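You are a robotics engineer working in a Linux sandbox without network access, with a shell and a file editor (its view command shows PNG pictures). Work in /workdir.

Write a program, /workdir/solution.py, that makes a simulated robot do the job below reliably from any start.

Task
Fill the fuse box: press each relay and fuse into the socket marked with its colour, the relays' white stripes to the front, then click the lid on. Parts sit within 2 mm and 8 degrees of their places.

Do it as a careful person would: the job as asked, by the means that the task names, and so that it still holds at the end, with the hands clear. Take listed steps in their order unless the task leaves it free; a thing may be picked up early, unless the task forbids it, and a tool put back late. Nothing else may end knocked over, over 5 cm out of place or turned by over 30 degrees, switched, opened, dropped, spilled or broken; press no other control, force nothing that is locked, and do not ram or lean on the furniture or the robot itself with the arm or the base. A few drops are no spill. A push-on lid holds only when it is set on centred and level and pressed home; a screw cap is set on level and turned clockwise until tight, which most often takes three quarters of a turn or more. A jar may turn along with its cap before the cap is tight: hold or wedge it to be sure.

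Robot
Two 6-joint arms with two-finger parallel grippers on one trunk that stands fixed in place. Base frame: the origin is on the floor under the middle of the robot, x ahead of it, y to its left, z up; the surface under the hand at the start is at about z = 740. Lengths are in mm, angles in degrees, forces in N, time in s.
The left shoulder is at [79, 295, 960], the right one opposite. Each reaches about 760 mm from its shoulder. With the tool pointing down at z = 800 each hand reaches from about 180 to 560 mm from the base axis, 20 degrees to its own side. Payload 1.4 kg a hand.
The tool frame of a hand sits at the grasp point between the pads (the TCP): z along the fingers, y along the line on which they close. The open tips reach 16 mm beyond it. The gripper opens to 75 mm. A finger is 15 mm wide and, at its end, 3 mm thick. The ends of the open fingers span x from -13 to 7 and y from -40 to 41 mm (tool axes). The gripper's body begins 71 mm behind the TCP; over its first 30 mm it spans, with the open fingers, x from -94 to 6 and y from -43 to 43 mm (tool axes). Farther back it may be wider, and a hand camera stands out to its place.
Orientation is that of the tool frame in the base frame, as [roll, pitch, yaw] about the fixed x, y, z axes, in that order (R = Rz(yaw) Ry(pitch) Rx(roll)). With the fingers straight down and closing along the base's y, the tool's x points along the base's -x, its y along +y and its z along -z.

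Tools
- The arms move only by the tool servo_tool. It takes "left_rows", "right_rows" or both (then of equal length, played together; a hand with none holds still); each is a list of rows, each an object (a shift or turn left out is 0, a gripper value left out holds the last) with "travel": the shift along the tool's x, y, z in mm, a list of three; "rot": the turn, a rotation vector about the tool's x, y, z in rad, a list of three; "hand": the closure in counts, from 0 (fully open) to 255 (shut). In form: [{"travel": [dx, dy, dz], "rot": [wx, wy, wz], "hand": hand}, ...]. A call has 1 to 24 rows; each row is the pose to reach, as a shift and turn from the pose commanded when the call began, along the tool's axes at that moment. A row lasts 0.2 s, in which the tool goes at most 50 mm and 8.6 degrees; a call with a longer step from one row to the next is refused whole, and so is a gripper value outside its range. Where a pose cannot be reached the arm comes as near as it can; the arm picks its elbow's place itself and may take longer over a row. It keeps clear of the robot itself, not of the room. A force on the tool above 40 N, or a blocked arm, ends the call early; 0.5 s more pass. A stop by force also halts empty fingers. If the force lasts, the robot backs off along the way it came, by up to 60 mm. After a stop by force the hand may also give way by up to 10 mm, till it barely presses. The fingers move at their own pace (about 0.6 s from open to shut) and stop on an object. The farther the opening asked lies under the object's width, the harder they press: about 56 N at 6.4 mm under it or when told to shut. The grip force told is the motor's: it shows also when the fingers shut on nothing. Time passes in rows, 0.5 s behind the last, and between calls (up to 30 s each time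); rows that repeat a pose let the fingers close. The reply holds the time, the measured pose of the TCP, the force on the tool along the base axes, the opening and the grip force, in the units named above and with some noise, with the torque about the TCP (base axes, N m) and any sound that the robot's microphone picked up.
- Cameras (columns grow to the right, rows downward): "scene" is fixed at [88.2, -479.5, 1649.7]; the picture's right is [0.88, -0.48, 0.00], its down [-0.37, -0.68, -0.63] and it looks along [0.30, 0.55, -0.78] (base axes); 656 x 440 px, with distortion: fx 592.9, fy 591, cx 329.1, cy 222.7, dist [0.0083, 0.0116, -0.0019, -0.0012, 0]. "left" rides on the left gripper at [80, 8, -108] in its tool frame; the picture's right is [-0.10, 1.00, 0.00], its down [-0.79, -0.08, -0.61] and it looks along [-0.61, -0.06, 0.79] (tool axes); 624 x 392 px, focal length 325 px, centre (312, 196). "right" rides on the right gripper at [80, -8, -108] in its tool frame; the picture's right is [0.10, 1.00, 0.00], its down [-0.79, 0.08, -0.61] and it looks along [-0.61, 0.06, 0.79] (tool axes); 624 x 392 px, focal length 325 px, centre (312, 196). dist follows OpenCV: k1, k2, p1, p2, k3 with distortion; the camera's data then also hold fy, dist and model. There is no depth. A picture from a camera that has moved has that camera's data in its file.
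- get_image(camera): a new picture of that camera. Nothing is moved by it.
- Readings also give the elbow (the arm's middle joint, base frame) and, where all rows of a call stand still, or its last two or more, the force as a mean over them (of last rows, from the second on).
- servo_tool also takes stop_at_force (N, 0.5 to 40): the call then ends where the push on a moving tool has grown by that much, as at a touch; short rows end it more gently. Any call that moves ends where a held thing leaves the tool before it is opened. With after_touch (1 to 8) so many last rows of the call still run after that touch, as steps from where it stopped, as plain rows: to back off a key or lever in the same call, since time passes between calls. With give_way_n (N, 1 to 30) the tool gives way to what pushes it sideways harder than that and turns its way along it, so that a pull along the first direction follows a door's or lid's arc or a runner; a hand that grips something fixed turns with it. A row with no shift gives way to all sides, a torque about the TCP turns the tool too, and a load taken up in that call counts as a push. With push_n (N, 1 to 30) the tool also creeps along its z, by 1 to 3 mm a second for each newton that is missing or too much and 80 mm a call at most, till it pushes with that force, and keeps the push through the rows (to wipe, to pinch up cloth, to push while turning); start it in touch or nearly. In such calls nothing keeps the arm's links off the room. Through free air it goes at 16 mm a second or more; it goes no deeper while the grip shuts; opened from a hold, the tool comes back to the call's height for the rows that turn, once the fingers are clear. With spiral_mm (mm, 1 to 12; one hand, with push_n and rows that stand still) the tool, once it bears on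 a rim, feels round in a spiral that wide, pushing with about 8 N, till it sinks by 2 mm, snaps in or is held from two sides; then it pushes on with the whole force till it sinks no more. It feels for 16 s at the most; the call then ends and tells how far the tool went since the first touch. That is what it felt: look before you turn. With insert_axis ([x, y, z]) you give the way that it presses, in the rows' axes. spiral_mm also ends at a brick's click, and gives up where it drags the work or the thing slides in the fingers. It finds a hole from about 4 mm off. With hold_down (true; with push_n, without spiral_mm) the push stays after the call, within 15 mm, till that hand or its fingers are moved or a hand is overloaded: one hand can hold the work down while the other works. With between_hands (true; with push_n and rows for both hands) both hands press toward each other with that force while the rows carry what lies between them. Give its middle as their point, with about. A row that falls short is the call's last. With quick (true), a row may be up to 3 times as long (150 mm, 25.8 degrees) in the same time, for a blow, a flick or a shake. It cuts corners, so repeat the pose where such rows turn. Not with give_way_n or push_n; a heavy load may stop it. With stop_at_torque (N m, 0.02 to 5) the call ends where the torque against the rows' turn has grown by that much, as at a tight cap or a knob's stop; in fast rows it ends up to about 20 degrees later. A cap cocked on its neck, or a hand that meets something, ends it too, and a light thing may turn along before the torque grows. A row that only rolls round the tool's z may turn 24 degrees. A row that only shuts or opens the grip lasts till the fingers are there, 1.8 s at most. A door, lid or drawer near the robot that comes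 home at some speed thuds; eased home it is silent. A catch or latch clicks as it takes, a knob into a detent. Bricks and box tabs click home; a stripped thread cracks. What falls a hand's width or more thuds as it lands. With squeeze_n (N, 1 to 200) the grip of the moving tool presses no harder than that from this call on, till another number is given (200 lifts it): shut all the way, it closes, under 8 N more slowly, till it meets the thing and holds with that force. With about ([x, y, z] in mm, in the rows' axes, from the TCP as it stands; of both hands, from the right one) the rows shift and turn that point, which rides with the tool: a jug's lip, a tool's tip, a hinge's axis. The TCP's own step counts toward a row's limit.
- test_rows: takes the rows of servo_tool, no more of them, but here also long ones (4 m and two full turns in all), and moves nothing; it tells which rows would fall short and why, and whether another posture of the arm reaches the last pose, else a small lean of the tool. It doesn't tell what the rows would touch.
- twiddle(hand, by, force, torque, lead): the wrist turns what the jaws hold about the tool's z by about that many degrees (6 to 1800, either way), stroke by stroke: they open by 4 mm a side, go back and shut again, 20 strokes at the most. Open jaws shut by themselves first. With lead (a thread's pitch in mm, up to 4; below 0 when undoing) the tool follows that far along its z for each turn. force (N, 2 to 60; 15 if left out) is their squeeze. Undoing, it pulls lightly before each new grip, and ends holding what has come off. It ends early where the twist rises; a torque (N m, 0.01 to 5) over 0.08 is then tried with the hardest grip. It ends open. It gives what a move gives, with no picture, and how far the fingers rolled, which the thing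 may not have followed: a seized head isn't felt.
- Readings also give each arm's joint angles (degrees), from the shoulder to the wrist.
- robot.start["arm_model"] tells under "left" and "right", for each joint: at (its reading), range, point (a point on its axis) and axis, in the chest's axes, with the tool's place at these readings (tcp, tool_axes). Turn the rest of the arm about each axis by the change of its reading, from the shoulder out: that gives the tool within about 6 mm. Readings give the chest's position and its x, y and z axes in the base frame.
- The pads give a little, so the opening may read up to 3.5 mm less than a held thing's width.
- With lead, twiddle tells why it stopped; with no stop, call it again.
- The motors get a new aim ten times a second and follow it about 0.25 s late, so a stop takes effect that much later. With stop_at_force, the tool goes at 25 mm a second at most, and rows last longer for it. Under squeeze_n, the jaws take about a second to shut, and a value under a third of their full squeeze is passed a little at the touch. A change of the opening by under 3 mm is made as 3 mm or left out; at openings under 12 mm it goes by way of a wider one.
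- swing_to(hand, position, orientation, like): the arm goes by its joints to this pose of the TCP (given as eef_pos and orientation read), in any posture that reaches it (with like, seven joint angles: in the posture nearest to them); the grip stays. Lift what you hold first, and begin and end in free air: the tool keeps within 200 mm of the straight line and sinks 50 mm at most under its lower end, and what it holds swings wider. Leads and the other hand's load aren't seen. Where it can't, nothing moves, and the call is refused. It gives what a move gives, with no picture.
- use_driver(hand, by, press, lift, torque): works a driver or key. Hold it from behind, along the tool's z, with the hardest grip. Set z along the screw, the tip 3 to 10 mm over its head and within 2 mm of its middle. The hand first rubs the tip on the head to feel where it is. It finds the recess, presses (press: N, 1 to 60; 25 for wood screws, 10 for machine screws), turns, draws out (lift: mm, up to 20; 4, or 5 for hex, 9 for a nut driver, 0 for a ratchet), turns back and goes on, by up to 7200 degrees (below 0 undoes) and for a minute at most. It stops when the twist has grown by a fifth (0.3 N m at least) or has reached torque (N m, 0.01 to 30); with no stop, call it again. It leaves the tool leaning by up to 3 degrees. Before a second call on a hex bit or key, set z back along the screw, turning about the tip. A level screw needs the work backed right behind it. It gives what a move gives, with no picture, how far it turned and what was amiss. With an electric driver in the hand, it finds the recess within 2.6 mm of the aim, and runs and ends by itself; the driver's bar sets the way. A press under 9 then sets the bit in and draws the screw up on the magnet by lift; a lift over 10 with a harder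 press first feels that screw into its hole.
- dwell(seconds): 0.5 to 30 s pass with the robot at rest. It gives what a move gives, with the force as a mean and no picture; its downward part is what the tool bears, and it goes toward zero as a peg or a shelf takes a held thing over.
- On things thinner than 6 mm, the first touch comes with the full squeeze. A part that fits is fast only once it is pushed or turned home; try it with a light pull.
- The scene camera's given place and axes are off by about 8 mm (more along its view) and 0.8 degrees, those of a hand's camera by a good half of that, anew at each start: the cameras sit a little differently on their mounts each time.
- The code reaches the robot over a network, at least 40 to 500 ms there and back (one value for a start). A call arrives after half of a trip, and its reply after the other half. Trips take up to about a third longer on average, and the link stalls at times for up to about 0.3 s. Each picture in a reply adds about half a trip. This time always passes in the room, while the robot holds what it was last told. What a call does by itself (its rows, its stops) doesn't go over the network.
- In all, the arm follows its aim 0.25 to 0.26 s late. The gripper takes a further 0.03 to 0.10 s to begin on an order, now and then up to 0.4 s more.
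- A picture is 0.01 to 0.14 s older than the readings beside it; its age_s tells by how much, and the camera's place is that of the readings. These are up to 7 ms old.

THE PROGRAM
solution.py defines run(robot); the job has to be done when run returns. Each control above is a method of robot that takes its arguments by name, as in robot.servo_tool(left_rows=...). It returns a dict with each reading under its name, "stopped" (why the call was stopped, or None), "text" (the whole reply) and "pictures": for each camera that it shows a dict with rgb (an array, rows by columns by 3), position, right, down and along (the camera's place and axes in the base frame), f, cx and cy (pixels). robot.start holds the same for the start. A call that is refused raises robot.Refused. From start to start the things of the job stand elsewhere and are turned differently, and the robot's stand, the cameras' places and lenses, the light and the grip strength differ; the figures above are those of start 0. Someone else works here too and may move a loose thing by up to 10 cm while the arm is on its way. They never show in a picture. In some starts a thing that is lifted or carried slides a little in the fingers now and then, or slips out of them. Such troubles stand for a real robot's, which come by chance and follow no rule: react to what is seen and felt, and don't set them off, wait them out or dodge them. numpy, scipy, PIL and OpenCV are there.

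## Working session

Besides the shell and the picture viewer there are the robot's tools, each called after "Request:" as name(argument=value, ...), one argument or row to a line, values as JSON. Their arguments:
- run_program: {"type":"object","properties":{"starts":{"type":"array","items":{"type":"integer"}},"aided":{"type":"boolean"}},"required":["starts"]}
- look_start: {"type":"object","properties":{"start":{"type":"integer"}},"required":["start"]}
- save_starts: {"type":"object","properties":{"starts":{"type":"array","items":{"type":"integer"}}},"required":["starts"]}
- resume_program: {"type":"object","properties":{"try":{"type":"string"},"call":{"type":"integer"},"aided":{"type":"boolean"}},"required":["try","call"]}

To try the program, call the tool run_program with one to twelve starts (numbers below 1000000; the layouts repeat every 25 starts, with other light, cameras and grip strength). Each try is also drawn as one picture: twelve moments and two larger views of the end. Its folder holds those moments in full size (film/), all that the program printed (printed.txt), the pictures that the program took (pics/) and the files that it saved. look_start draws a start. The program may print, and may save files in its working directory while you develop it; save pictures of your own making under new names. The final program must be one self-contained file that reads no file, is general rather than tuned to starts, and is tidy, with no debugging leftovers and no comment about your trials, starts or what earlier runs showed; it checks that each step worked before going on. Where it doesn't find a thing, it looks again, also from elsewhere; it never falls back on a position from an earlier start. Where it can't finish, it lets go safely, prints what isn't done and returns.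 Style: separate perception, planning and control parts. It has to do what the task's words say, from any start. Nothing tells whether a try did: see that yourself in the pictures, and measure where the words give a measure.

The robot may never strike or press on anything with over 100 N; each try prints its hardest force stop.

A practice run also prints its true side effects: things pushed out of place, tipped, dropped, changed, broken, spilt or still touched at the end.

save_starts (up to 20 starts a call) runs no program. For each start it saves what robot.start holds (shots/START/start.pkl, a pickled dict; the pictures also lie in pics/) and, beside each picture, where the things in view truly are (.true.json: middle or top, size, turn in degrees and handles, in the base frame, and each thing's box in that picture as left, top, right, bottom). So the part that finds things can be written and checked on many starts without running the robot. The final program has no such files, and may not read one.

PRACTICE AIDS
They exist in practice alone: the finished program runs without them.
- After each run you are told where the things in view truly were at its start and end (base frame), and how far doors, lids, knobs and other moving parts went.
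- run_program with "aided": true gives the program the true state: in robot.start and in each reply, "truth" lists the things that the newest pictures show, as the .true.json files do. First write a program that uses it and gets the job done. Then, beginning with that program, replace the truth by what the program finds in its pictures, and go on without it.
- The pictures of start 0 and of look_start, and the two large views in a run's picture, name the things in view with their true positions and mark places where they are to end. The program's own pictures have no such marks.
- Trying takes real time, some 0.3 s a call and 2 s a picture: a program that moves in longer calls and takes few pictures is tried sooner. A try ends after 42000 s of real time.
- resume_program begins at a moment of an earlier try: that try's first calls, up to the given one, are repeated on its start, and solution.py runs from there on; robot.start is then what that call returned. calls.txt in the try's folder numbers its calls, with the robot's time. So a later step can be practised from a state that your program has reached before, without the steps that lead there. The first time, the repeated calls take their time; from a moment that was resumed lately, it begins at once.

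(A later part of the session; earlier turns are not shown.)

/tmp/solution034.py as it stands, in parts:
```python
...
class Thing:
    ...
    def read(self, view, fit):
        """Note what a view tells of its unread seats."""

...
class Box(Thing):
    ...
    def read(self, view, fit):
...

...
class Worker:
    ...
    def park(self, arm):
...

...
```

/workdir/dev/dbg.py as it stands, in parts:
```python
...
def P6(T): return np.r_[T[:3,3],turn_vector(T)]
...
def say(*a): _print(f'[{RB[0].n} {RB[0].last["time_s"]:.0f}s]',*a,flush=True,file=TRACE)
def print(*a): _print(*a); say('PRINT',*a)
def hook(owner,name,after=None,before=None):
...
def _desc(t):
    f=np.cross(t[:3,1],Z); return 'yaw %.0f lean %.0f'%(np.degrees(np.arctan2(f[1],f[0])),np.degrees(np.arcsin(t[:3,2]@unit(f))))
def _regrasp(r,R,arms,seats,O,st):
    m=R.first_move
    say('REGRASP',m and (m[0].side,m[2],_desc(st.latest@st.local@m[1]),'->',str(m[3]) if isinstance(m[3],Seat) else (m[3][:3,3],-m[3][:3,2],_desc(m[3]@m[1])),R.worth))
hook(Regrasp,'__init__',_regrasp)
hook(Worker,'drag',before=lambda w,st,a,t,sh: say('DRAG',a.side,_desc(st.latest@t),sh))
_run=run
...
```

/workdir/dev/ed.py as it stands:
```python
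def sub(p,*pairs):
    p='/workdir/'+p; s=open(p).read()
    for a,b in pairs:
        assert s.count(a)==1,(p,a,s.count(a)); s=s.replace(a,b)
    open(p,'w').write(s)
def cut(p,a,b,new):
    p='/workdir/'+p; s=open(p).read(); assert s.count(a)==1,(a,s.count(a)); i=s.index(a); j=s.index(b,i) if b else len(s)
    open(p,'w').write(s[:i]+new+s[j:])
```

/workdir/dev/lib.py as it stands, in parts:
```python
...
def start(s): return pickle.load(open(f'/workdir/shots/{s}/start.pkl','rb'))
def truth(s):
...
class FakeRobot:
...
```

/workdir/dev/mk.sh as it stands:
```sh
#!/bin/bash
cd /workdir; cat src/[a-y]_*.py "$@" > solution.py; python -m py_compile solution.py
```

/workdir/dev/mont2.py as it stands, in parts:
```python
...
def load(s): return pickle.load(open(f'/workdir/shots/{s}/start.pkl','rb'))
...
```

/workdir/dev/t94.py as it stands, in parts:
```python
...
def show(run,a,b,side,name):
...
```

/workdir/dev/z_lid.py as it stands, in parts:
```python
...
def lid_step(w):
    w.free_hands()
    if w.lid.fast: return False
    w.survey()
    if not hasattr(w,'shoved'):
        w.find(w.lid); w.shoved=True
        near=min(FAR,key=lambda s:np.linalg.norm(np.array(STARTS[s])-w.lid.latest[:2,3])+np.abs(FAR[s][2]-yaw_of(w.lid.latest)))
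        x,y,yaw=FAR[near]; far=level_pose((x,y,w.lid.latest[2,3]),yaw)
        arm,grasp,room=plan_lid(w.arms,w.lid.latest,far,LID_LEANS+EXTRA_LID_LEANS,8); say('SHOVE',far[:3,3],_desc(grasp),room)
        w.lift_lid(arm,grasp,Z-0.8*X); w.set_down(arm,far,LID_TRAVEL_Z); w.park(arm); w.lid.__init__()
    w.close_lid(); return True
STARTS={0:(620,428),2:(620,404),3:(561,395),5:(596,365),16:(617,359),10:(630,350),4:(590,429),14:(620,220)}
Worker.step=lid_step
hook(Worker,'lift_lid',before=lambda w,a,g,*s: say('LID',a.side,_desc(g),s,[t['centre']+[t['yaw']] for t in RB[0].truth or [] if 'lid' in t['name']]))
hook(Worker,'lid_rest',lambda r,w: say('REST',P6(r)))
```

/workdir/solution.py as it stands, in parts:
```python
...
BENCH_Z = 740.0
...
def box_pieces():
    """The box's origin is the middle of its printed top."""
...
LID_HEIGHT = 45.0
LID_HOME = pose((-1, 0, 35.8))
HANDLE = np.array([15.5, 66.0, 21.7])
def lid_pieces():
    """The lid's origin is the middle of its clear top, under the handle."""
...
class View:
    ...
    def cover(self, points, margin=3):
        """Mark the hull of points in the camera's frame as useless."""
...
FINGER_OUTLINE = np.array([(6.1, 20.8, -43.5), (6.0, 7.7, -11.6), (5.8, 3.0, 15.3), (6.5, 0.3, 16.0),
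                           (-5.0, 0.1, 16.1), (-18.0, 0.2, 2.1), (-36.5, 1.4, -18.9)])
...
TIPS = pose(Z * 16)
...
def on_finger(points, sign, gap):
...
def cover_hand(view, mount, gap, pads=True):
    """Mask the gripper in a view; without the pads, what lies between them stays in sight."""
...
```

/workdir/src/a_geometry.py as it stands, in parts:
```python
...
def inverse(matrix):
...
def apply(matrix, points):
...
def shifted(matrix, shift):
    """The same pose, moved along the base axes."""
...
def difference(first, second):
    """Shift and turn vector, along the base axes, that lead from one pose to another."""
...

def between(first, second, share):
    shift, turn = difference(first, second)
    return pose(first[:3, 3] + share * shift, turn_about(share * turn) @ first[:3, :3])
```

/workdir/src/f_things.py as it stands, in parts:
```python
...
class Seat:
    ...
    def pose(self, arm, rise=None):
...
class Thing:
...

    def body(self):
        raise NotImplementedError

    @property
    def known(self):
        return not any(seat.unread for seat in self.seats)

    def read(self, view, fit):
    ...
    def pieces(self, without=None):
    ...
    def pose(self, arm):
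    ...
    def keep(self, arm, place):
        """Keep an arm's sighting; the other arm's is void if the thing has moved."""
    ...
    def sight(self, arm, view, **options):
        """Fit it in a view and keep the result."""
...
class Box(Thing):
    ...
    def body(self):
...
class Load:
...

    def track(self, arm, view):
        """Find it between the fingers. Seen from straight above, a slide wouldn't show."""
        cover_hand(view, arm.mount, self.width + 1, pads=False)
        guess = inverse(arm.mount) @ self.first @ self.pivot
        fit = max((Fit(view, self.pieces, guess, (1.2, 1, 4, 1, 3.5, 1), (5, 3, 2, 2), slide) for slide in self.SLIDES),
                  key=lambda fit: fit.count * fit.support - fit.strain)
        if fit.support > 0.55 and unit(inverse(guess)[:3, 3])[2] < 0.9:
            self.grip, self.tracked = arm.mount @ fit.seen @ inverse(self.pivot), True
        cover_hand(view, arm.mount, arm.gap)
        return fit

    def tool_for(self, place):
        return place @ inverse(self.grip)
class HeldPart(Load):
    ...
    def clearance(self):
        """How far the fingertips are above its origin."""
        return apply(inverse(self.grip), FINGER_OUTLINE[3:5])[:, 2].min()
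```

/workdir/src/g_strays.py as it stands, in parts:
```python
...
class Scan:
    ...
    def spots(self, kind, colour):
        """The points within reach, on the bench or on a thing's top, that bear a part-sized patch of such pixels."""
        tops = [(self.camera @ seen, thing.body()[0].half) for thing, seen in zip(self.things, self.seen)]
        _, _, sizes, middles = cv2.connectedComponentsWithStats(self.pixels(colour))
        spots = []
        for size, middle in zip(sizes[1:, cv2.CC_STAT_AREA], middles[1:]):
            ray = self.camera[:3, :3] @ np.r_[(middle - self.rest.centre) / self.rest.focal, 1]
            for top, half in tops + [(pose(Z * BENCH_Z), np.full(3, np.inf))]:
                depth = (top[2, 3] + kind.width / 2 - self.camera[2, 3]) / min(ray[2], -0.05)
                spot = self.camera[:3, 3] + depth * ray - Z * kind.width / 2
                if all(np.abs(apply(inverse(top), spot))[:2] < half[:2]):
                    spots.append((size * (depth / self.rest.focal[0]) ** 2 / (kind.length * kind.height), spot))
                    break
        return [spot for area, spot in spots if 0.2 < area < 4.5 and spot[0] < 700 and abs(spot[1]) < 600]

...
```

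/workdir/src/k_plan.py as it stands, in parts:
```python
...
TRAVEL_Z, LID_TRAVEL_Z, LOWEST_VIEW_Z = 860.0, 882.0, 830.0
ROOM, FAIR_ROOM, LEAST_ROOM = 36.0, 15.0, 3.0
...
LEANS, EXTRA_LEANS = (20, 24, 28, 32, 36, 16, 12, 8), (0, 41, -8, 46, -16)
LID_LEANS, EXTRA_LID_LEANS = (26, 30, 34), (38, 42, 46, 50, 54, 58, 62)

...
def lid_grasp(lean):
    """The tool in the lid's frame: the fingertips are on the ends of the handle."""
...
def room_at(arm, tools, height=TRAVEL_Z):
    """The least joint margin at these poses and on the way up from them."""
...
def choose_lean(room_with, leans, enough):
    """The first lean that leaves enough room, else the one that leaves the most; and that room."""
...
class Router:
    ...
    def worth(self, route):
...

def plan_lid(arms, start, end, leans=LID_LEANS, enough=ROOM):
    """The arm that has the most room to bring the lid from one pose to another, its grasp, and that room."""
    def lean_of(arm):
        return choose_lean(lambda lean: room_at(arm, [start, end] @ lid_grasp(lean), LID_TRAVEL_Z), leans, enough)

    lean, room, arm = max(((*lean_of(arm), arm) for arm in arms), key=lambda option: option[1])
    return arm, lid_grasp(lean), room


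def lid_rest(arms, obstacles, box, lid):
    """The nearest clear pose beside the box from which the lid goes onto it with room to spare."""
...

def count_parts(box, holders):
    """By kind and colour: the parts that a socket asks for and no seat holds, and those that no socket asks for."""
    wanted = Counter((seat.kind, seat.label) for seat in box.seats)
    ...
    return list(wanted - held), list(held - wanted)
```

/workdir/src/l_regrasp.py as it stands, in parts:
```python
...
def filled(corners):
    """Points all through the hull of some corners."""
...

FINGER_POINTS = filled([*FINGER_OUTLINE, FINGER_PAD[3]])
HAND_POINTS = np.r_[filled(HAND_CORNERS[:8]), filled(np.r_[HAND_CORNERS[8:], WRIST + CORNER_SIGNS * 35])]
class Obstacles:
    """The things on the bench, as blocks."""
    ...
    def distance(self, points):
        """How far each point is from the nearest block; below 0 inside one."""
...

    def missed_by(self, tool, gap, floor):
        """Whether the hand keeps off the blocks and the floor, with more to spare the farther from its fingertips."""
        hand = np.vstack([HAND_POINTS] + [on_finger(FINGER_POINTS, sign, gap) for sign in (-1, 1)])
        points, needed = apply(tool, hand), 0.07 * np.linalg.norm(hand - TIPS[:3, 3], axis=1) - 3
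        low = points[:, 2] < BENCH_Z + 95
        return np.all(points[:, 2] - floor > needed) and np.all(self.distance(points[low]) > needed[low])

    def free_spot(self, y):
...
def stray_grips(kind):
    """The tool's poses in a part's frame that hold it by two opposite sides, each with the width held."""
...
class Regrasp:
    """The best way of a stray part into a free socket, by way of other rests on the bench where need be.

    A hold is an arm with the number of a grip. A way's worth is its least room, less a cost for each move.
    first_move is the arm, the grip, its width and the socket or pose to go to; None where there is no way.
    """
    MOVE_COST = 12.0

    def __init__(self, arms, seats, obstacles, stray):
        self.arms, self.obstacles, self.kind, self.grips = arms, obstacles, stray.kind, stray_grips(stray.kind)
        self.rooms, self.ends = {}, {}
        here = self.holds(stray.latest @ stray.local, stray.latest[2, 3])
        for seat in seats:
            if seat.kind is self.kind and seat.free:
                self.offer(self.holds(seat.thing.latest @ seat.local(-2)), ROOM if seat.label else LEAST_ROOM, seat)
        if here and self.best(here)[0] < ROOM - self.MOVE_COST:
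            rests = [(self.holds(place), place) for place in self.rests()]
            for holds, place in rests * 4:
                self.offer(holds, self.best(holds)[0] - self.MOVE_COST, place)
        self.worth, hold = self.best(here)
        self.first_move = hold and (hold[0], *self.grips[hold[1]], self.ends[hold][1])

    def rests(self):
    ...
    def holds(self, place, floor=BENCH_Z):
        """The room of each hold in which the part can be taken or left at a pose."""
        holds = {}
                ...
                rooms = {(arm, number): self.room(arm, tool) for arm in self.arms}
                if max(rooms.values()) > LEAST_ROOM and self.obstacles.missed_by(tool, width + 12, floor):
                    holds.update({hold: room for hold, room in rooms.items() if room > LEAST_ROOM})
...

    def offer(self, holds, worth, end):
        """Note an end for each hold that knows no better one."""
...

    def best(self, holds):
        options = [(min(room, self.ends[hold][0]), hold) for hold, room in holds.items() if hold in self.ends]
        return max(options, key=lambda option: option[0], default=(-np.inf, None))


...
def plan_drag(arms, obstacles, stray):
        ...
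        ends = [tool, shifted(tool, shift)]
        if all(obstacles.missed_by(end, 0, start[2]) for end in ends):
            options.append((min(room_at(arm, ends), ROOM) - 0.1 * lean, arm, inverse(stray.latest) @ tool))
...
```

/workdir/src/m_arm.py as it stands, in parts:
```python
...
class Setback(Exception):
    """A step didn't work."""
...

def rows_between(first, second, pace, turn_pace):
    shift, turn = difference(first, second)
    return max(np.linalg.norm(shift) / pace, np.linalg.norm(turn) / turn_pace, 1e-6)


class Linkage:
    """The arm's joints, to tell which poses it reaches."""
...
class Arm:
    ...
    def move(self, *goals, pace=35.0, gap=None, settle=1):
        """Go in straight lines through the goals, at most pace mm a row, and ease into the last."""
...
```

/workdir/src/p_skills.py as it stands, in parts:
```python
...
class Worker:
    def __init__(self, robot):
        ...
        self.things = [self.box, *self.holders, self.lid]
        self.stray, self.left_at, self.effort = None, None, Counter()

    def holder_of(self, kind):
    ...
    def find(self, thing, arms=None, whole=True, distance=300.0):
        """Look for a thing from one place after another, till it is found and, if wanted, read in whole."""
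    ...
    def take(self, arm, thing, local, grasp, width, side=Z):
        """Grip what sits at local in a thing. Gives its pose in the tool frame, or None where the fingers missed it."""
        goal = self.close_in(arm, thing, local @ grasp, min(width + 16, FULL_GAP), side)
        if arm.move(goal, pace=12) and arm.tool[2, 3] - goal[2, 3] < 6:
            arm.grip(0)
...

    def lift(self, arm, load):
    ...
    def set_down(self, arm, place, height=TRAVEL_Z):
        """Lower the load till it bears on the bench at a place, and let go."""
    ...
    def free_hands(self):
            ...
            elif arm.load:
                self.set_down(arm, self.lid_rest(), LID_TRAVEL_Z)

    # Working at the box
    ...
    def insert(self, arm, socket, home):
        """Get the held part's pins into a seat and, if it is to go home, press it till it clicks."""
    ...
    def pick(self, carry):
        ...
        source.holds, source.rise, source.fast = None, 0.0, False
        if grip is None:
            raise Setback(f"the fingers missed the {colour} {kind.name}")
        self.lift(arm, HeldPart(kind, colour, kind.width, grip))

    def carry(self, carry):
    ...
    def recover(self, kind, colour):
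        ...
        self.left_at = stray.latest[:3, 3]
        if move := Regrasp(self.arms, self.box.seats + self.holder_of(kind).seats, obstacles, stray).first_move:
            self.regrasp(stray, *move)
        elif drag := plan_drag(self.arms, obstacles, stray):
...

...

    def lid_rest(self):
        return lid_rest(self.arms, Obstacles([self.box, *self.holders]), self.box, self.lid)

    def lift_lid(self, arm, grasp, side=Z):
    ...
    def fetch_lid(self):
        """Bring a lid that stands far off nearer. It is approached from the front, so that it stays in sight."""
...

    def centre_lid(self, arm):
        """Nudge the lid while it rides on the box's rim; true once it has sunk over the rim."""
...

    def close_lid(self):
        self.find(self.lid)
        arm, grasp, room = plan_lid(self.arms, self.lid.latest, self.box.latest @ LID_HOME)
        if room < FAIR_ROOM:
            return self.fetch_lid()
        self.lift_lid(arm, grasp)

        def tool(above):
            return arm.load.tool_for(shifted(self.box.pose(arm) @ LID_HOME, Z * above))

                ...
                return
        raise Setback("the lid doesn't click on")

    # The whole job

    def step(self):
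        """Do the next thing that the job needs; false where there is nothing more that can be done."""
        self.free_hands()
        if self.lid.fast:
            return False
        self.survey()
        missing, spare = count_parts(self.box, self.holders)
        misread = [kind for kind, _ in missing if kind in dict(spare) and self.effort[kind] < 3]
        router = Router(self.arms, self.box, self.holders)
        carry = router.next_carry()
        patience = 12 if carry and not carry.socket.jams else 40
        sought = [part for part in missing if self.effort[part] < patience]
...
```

View /workdir/start0/pics/000_scene.png

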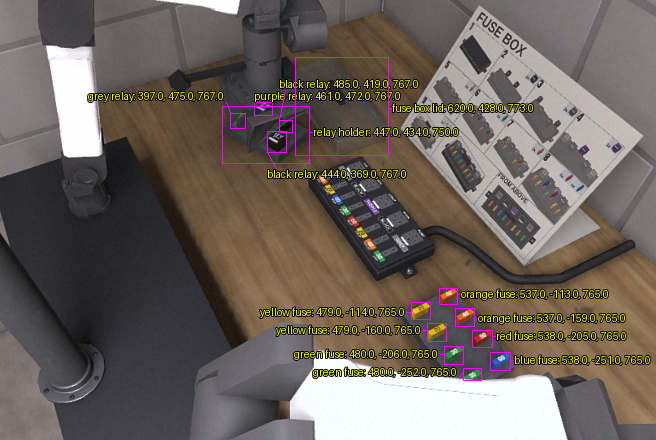

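```bash
cd /workdir; python - <<'E'
import sys; sys.path.insert(0,'dev')
from ed import *
# 1. box match, held lid
sub('src/f_things.py',
('''    def body(self):
        return box_pieces()
''','''    def body(self):
        return box_pieces()

    def matches(self, fit):
        """Through the lid its print is faint; the more edge points are found, the smaller a share is needed."""
        return fit.support > 0.65 - min(fit.count, 700) / 5000
'''),
('''    def track(self, arm, view):
        """Find it between the fingers. Seen from straight above, a slide wouldn't show."""
''','''    def opaque(self):
        """Corners of what it hides, in its own frame."""
        raise NotImplementedError

    def track(self, arm, view):
        """Find it between the fingers and mask it in the view. Seen from straight above, a slide wouldn't show."""
'''),
('''        cover_hand(view, arm.mount, arm.gap)
        return fit
''','''        cover_hand(view, arm.mount, arm.gap)
        view.cover(apply(inverse(arm.mount) @ self.grip, self.opaque()))
        return fit
'''),
('''    def track(self, arm, view):
        """Find it between the fingers and mask it, with its pins, in the view."""
        fit = super().track(arm, view)
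        corners = apply(self.pivot, self.pieces[0].corners())
        view.cover(apply(inverse(arm.mount) @ self.grip, np.r_[corners, corners * (0.8, 0.8, 1) - Z * self.kind.pins]))
        return fit
''','''    def opaque(self):
        corners = apply(self.pivot, self.pieces[0].corners())
        return np.r_[corners, corners * (0.8, 0.8, 1) - Z * self.kind.pins]
'''),
('''        return apply(inverse(self.grip), FINGER_OUTLINE[3:5])[:, 2].min()
''','''        return apply(inverse(self.grip), FINGER_OUTLINE[3:5])[:, 2].min()


class HeldLid(Load):
    def __init__(self, grip):
        super().__init__("lid", lid_pieces(), HANDLE[1], grip)

    def opaque(self):
        return apply(self.pivot, self.pieces[1].corners())
'''))
sub('src/g_strays.py',("0.2 < area < 4.5 and spot[0] < 700 and","0.2 < area < 4.5 and 220 < spot[0] < 700 and"))
# 2. lid planning
sub('src/k_plan.py',("LID_LEANS, EXTRA_LID_LEANS = (26, 30, 34), (38, 42, 46, 50, 54, 58, 62)","LID_LEANS = range(26, 63, 4)"))
cut('src/k_plan.py','def plan_lid(','def count_parts(','''class LidCarry(namedtuple("LidCarry", "arm end lean room")):
    """One arm takes the lid to a pose. The more the hand leans, the less its camera sees of what is below."""

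    @property
    def ease(self):
        return min(self.room, ROOM) - 1.5 * (self.lean - LID_LEANS[0])


def lid_carry(arm, start, end):
    """An arm's easiest carry of the lid from one pose to another."""
    best = None
    for lean in LID_LEANS:
        carry = LidCarry(arm, end, lean, room_at(arm, [start, end] @ lid_grasp(lean), LID_TRAVEL_Z))
        best = carry if best is None or carry.ease > best.ease else best
        if carry.room >= ROOM:
            break
    return best


def lid_rests(obstacles, box, lid):
    """The clear poses for the lid on the bench beside the box, the nearest to its last one first."""
    home, half = box.latest @ LID_HOME, lid.body()[0].half
    rim = [(x * half[0], y * half[1], -LID_HEIGHT) for x, y in product(np.linspace(-1, 1, 21), repeat=2)]
    places = [shifted(home, (x, y, BENCH_Z + LID_HEIGHT - home[2, 3]))
              for x, y in product(range(-50, 111, 20), range(-500, 501, 20))]
    return (place for place in sorted(places, key=lambda place: np.linalg.norm((place - lid.latest)[:3, 3]))
            if obstacles.distance(apply(place, rim)).min() > 12)


def plan_lid(arms, obstacles, box, lid):
    """The lid's carry onto the box; and one to a rest on the bench if that makes it much easier, else None."""
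    direct = max((lid_carry(arm, lid.pose(arm), box.pose(arm) @ LID_HOME) for arm in arms), key=lambda each: each.ease)
    arm, home = direct.arm, direct.end
    wanted = min(lid_carry(arm, home, home).ease - 4, FAIR_ROOM + 8)
    if direct.ease > wanted - 8:
        return direct, None
    fetches = (lid_carry(arm, lid.pose(arm), rest) for rest in lid_rests(obstacles, box, lid)
               if lid_carry(arm, rest, home).ease > wanted)
    return direct, next((fetch for fetch in fetches if fetch.room > 0), None)


''')
sub('src/p_skills.py',
('''                self.set_down(arm, self.lid_rest(), LID_TRAVEL_Z)
''','''                rests = (rest for rest in lid_rests(Obstacles([self.box, *self.holders]), self.box, self.lid)
                         if room_at(arm, [arm.load.tool_for(rest)], LID_TRAVEL_Z) > FAIR_ROOM)
                self.lay_lid(arm, next(rests, self.lid.pose(arm)))
'''))
cut('src/p_skills.py','    def lid_rest(self):','    def centre_lid(','''    def lift_lid(self, carry):
        """A hand that leans far comes from the front, so that the lid stays in its sight."""
        side = Z - 0.8 * X * (carry.lean > 36)
        grip = self.take(carry.arm, self.lid, np.eye(4), lid_grasp(carry.lean), HANDLE[1], side)
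        if grip is None:
            raise Setback("the fingers missed the lid's handle")
        self.lift(carry.arm, HeldLid(grip))

    def lay_lid(self, arm, rest):
        self.set_down(arm, rest, LID_TRAVEL_Z)
        self.lid.keep(arm, rest)

''')
sub('src/p_skills.py',
('''    def close_lid(self):
        self.find(self.lid)
        arm, grasp, room = plan_lid(self.arms, self.lid.latest, self.box.latest @ LID_HOME)
        if room < FAIR_ROOM:
            return self.fetch_lid()
        self.lift_lid(arm, grasp)

        def tool(above):
''','''    def press_lid(self, arm):
        """Set the held lid on the box, centred and level, and press it till it clicks."""
        def tool(above):
'''),
('''        raise Setback("the lid doesn't click on")
''','''        raise Setback("the lid doesn't click on")

    def close_lid(self):
        """Put the lid on or, where it stands badly for that, bring it nearer first."""
        self.find(self.lid)
        direct, fetch = plan_lid(self.arms, Obstacles([self.box, *self.holders]), self.box, self.lid)
        if fetch:
            self.lift_lid(fetch)
            self.lay_lid(fetch.arm, fetch.end)
        elif direct.room > 0:
            self.lift_lid(direct)
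            self.press_lid(direct.arm)
        else:
            raise Setback("the lid is out of reach")
'''))
# 3. stray grips
sub('src/l_regrasp.py',
('''    def missed_by(self, tool, gap, floor):
        """Whether the hand keeps off the blocks and the floor, with more to spare the farther from its fingertips."""
        hand = np.vstack([HAND_POINTS] + [on_finger(FINGER_POINTS, sign, gap) for sign in (-1, 1)])
        points, needed = apply(tool, hand), 0.07 * np.linalg.norm(hand - TIPS[:3, 3], axis=1) - 3
        low = points[:, 2] < BENCH_Z + 95
        return np.all(points[:, 2] - floor > needed) and np.all(self.distance(points[low]) > needed[low])
''','''    def leeway(self, tool, gap, floor):
        """About how far the hand may be turned round its fingertips before it meets a block or the floor."""
        hand = np.vstack([HAND_POINTS] + [on_finger(FINGER_POINTS, sign, gap) for sign in (-1, 1)])
        points, levers = apply(tool, hand), np.linalg.norm(hand - TIPS[:3, 3], axis=1)
        spare, low = points[:, 2] - floor, points[:, 2] < BENCH_Z + 110
        spare[low] = np.minimum(spare[low], self.distance(points[low]))
        return np.degrees(np.min((spare + 3) / levers))
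'''),
("self.obstacles.missed_by(tool, width + 12, floor):","self.obstacles.leeway(tool, width + 12, floor) > LEAST_LEEWAY:"),
("all(obstacles.missed_by(end, 0, start[2]) for end in ends)","all(obstacles.leeway(end, 0, start[2]) > LEAST_LEEWAY for end in ends)"),
('''FINGER_POINTS = filled(''','''LEAST_LEEWAY = 4.0
FINGER_POINTS = filled('''),
('''    first_move is the arm, the grip, its width and the socket or pose to go to; None where there is no way.
    """
    MOVE_COST = 12.0

    def __init__(self, arms, seats, obstacles, stray):
        self.arms, self.obstacles, self.kind, self.grips = arms, obstacles, stray.kind, stray_grips(stray.kind)
        self.rooms, self.ends = {}, {}
        here = self.holds(stray.latest @ stray.local, stray.latest[2, 3])
''','''    """
    MOVE_COST = 12.0

    def __init__(self, arms, seats, obstacles, stray):
        self.arms, self.obstacles, self.kind, self.grips = arms, obstacles, stray.kind, stray_grips(stray.kind)
        self.start, self.floor, self.rooms, self.ends = stray.latest @ stray.local, stray.latest[2, 3], {}, {}
        self.here = self.holds(self.start, self.floor)
'''),
('''        if here and self.best(here)[0] < ROOM - self.MOVE_COST:
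''','''        if self.here and self.worth(self.here) < ROOM - self.MOVE_COST:
'''),
('''                self.offer(holds, self.best(holds)[0] - self.MOVE_COST, place)
        self.worth, hold = self.best(here)
        self.first_move = hold and (hold[0], *self.grips[hold[1]], self.ends[hold][1])
''','''                self.offer(holds, self.worth(holds) - self.MOVE_COST, place)

    def first_move(self, misses):
        """The arm, the grip, its width and the socket or pose to go to; None where there is no way.

        It favours grips with leeway, and those unlike the tool's poses at which the fingers have missed.
        """
        def merit(hold):
            grip, width = self.grips[hold[1]]
            tool = self.start @ grip
            alike = sum(rows_between(tool, miss, 30, 12) < 1 for miss in misses)
            leeway = self.obstacles.leeway(tool, width + 12, self.floor)
            return self.worth({hold: self.here[hold]}) + 0.5 * min(leeway, 16) - 6 * alike

        hold = max((hold for hold in self.here if hold in self.ends), key=merit, default=None)
        return hold and (hold[0], *self.grips[hold[1]], self.ends[hold][1])
'''),
('''    def best(self, holds):
        options = [(min(room, self.ends[hold][0]), hold) for hold, room in holds.items() if hold in self.ends]
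        return max(options, key=lambda option: option[0], default=(-np.inf, None))
''','''    def worth(self, holds):
        """The worth of the best way that begins with one of these holds."""
        return max((min(room, self.ends[hold][0]) for hold, room in holds.items() if hold in self.ends),
                   default=-np.inf)
'''))
sub('src/m_arm.py',('''def rows_between(first, second, pace, turn_pace):
    shift, turn = difference(first, second)
    return max(np.linalg.norm(shift) / pace, np.linalg.norm(turn) / turn_pace, 1e-6)


''',''))
sub('src/a_geometry.py',('''def between(first, second, share):''','''def steps_between(first, second, pace, turn_pace):
    """How many steps of at most this shift and this turn lie between two poses."""
    shift, turn = difference(first, second)
    return max(np.linalg.norm(shift) / pace, np.linalg.norm(turn) / turn_pace, 1e-6)


def between(first, second, share):'''))
sub('src/p_skills.py',
("self.stray, self.left_at, self.effort = None, None, Counter()","self.stray, self.left_at, self.misses, self.effort = None, None, [], Counter()"),
("if arm.move(goal, pace=12) and","if arm.move(goal, pace=5) and"),
('''        if grip is None:
            raise Setback(f"the fingers missed the {stray.name}")
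''','''        if grip is None:
            self.misses.append(stray.latest @ stray.local @ grasp)
            raise Setback(f"the fingers missed the {stray.name}")
'''),
('''        if move := Regrasp(self.arms, self.box.seats + self.holder_of(kind).seats, obstacles, stray).first_move:
''','''        ways = Regrasp(self.arms, self.box.seats + self.holder_of(kind).seats, obstacles, stray)
        if move := ways.first_move(self.misses):
'''))
E
sed -i 's/rows_between/steps_between/g' src/*.py dev/*.py; dev/mk.sh; awk 'length>120{print FILENAME": "FNR}' src/*.py; python -m pyflakes solution.py 2>/dev/null | head
```

```text
(no output)
```

```bash
cd /workdir; python - <<'E'
import sys; sys.path.insert(0,'dev')
from ed import *
cut('dev/dbg.py','def _regrasp(','hook(Worker,\'drag\'','''def _regrasp(m,R,misses):
    say('REGRASP',m and (m[0].side,m[2],_desc(R.start@m[1]),'leeway %.1f'%R.obstacles.leeway(R.start@m[1],m[2]+12,R.floor),'->',str(m[3]) if isinstance(m[3],Seat) else (m[3][:3,3],-m[3][:3,2],_desc(m[3]@m[1])),'%.1f'%R.worth(R.here)))
hook(Regrasp,'first_move',_regrasp)
hook(Worker,'lift_lid',before=lambda w,c: say('LID',c.arm.side,'lean',c.lean,'room %.0f'%c.room,'to',P6(c.end),[t['centre']+[t['yaw']] for t in RB[0].truth or [] if 'lid' in t['name']]))
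''')
s=open('dev/z_lid.py').read()
s=s[:s.index("hook(Worker,'lift_lid'")]
s=s.replace("""        arm,grasp,room=plan_lid(w.arms,w.lid.latest,far,LID_LEANS+EXTRA_LID_LEANS,8); say('SHOVE',far[:3,3],_desc(grasp),room)
        w.lift_lid(arm,grasp,Z-0.8*X); w.set_down(arm,far,LID_TRAVEL_Z); w.park(arm); w.lid.__init__()
""","""        arm=w.arms[0]; c=LidCarry(arm,far,*choose_lean(lambda l:room_at(arm,[w.lid.latest,far]@lid_grasp(l),LID_TRAVEL_Z),LID_LEANS,8))
        w.lift_lid(c); w.set_down(arm,far,LID_TRAVEL_Z); w.park(arm); w.lid.__init__()
""")
open('dev/z_lid.py','w').write(s)
E
cat > dev/t107.py <<'E'
# lid plans over layouts, with the lid shifted
exec(open('/workdir/dev/lib.py').read())
import multiprocessing as mp
def job(s):
    S=start(s); w=Worker(FakeRobot(S)); T=truth(s); out=[]
    def get(n): return [t for t in T if t['name']==n]
    names={t['name'] for t in T}
    lid=get('fuse box lid'); rh=get('relay holder'); fh=get('fuse holder'); b=get('fuse box')
    return s,names,lid,rh,fh,b
print(job(123)); print(sorted(os.listdir('/workdir/shots')))
E
python dev/t107.py; python - <<'E'
import pickle
d=pickle.load(open('/workdir/dev/layouts.pkl','rb')); print(type(d)); k=list(d)[0]; print(k,d[k] if isinstance(d,dict) else '')
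E
```

```text
(123, {'grey relay', 'orange fuse', 'black relay', 'fuse holder', 'red fuse', 'relay holder', 'purple relay', 'blue fuse', 'yellow fuse', 'green fuse', 'fuse box lid'}, [{'name': 'fuse box lid', 'centre': [620.0, 248.0, 773.0], 'size': [266.0, 126.0, 66.0], 'yaw': -87.0, 'tilt': 0, 'foot_top_z': [740.0, 806.0], 'box': [465, 220, 624, 284]}], [{'name': 'relay holder', 'centre': [458.0, 162.0, 750.0], 'size': [160.0, 104.0, 20.0], 'yaw': -103.0, 'tilt': 0, 'foot_top_z': [740.0, 760.0], 'box': [461, 130, 605, 215]}], [{'name': 'fuse holder', 'centre': [390.0, -255.0, 750.0], 'size': [170.0, 106.0, 20.0], 'yaw': -53.0, 'tilt': 0, 'foot_top_z': [740.0, 760.0], 'box': [164, 42, 323, 175]}], [])
['0', '1', '10', '11', '114', '119', '12', '120', '123', '13', '14', '15', '16', '17', '18', '19', '2', '20', '21', '22', '23', '24', '25', '27', '29', '3', '36', '4', '45', '5', '54', '6', '7', '70', '8', '9']
<class 'dict'>
0 {'relay holder': array([[ 9.13545458e-01, -4.06736643e-01,  0.00000000e+00,
         4.46492818e+02],
       [ 4.06736643e-01,  9.13545458e-01,  0.00000000e+00,
         4.33795363e+02],
       [ 0.00000000e+00,  0.00000000e+00,  1.00000000e+00,
         7.60000000e+02],
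       [ 0.00000000e+00,  0.00000000e+00,  0.00000000e+00,
         1.00000000e+00]]), 'relay holder holds': ['grey', 'grey', 'black', 'purple', 'black'], 'fuse holder': array([[ 9.99847695e-01, -1.74524064e-02,  0.00000000e+00,
         5.09208633e+02],
       [ 1.74524064e-02,  9.99847695e-01,  0.00000000e+00,
        -1.82495611e+02],
       [ 0.00000000e+00,  0.00000000e+00,  1.00000000e+00,
         7.60000000e+02],
       [ 0.00000000e+00,  0.00000000e+00,  0.00000000e+00,
         1.00000000e+00]]), 'fuse holder holds': ['yellow', 'yellow', 'green', 'green', 'orange', 'orange', 'red', 'blue'], 'lid': array([[ 9.98629535e-01,  5.23359562e-02,  0.00000000e+00,
         6.20000000e+02],
       [-5.23359562e-02,  9.98629535e-01,  0.00000000e+00,
         4.28000000e+02],
       [ 0.00000000e+00,  0.00000000e+00,  1.00000000e+00,
         7.85000000e+02],
       [ 0.00000000e+00,  0.00000000e+00,  0.00000000e+00,
         1.00000000e+00]]), 'box': array([[  1.        ,   0.        ,   0.        , 520.5       ],
       [  0.        ,   1.        ,   0.        , 137.59461913],
       [  0.        ,   0.        ,   1.        , 776.        ],
       [  0.        ,   0.        ,   0.        ,   1.        ]])}
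```

```bash
cd /workdir; cat > dev/t107.py <<'E'
# lid plans over layouts, with the lid shifted
exec(open('/workdir/dev/lib.py').read())
import multiprocessing as mp
LAY=pickle.load(open('/workdir/dev/layouts.pkl','rb'))
def job(s):
    S=start(s); w=Worker(FakeRobot(S)); d=LAY[s]; out=[]
    if not all(k in d for k in('box','lid','relay holder','fuse holder')): return f'{s} lacks'
    w.box.latest=d['box']; w.holders[0].latest=d['relay holder']; w.holders[1].latest=d['fuse holder']
    for h in w.holders:
        for x in h.seats: x.holds=None
    O=Obstacles([w.box,*w.holders])
    for sh in ((0,0,0),(90,40,0),(0,100,0)):
        w.lid.latest=shifted(d['lid'],sh); t=time.time()
        D,F=plan_lid(w.arms,O,w.box,w.lid)
        o=f'{D.arm.side[0]}{D.lean}/{D.room:.0f}'
        if F:
            n=lid_carry(F.arm,F.end,D.end); o+=f' F{F.lean}/{F.room:.0f}->{n.lean}/{n.room:.0f}'
        out.append(f'{o:26s}{time.time()-t:3.0f}s')
    return f"{s:2d} box {d['box'][1,3]:4.0f} lid {d['lid'][0,3]:.0f},{d['lid'][1,3]:.0f} | "+' | '.join(out)
with mp.Pool(8) as p: print('\n'.join(p.map(job,range(25))))
E
nproc; OMP_NUM_THREADS=1 python dev/t107.py
```

```text
2
 0 box  138 lid 620,428 | l30/42                      1s | l54/45 F54/45->34/42        1s | l38/44                      1s
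 1 box   24 lid 609,353 | l26/39                      1s | l46/45 F46/45->30/44        1s | l30/43                      1s
 2 box   79 lid 620,404 | l30/43                      1s | l50/30 F50/30->30/33        1s | l34/31                      1s
 3 box   60 lid 561,395 | l26/44                      1s | l34/32                      1s | l26/44                      1s
 4 box   85 lid 590,429 | l26/43                      1s | l46/49 F46/49->34/45        2s | l30/42                      1s
 5 box   45 lid 596,365 | l26/42                      0s | l42/38 F42/38->30/42        1s | l26/35                      1s
 6 box   34 lid 616,349 | l26/39                      1s | l46/37 F46/37->30/43        1s | l30/41                      0s
 7 box   37 lid 622,333 | l26/38                      1s | l46/33 F46/33->30/44        1s | l30/42                      0s
 8 box  -40 lid 578,323 | l30/31                      1s | l38/48                      1s | l30/31                      0s
 9 box    4 lid 578,358 | l26/35                      1s | l38/38                      1s | l26/35                      1s
10 box   23 lid 630,350 | l30/44                      0s | l50/43 F50/43->30/44        1s | l30/32                      1s
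11 box   33 lid 565,335 | l26/40                      1s | l34/43                      1s | l26/40                      1s
12 box   14 lid 611,367 | l26/37                      1s | l50/48 F50/48->30/41        1s | l30/37                      0s
13 box   30 lid 627,311 | l26/36                      0s | l50/47 F50/47->26/32        2s | l30/41                      1s
14 box  -24 lid 620,220 | l30/37                      1s | l46/43 F46/43->30/37        1s | l30/37                      0s
15 box   30 lid 610,303 | l26/40                      1s | l42/31 F42/31->26/32        2s | l26/38                      1s
16 box   24 lid 617,359 | l26/34                      1s | l50/33 F50/33->30/42        2s | l34/40                      0s
17 box   24 lid 596,305 | l26/39                      1s | l42/48 F42/48->26/33        1s | l26/39                      1s
18 box   29 lid 605,350 | l26/40                      0s | l42/31 F42/31->30/43        1s | l26/35                      1s
19 box  101 lid 610,395 | l26/39                      1s | l46/39 F46/39->30/32        2s | l30/40                      1s
20 box    0 lid 627,308 | l26/34                      1s | l46/30 F46/30->26/33        1s | l30/42                      0s
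21 box  -39 lid 620,287 | l30/32                      0s | l46/44 F46/44->30/32        1s | l30/32                      0s
22 box   -7 lid 583,283 | l26/32                      1s | l38/46                      0s | l26/32                      0s
23 box  -53 lid 620,248 | l34/38                      0s | l46/44 F46/44->34/38        0s | l34/38                      0s
24 box   21 lid 613,371 | l26/38                      0s | l46/41 F46/41->30/41        0s | l30/42                      0s
```

```bash
cd /workdir; dev/mk.sh dev/dbg.py; cat dev/dig.py
```

```text
import sys,re,glob
for d in sorted(sum((glob.glob(f'/workdir/runs/{a}*') for a in sys.argv[1:]),[])):
    print('=====',d); n=0; tries=[]; k=0; prev=None
    for l in open(d+'/trace.txt'):
        l=l.rstrip(); body=re.sub(r'^\[\d+ \d+s\] *','',l)
        nums=lambda: [float(x) for x in re.findall(r'-?\d+\.?\d*(?:e-?\d+)?',body)]
        show=False
        if body.startswith('CARRY'):
            if k: tries.append(k)
            k=0; last=l
        elif body.startswith('ENTRY'): k+=1
        elif body.startswith('inbox'): show='None' in body
        elif body.startswith('held'):
            v=nums(); show=abs(v[2])>3 or abs(v[4])>4.5 or abs(v[0])>3.5 or v[6]<0.6
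        elif body.startswith('see'): show='NONE' in body or float(body.split('sup ')[1][:4])<0.7
        elif body.startswith('seat'): 
            w=body.split(); r=float(w[-2]); show= w[-1]!='True' and not (6<r<10.5 and body.split('(')[1].split(')')[0]!=w[-4])
        elif body.startswith('pressed'): show='True' not in body
        elif body.startswith('REPLY'): show=body!="REPLY ['heard: snap']"
        elif body.startswith('took'): v=nums(); show='None' in body or max(map(abs,v[:3]))>2.6
        elif body.startswith('mount'): show=False
        elif body.startswith('FOUND'): show=not any(x in body for x in ("['grey', 'black', 'purple', 'black', 'grey', 'orange', 'yellow', 'blue', 'green', 'red', 'yellow', 'orange', 'green']","['grey', 'grey', 'black', 'purple', 'black']","['yellow', 'yellow', 'green', 'green', 'orange', 'orange', 'red', 'blue']","lid []"))
        else: show=True
        if show and body!=prev: print(l[:230]); prev=body
    print('entries',tries+[k])
```

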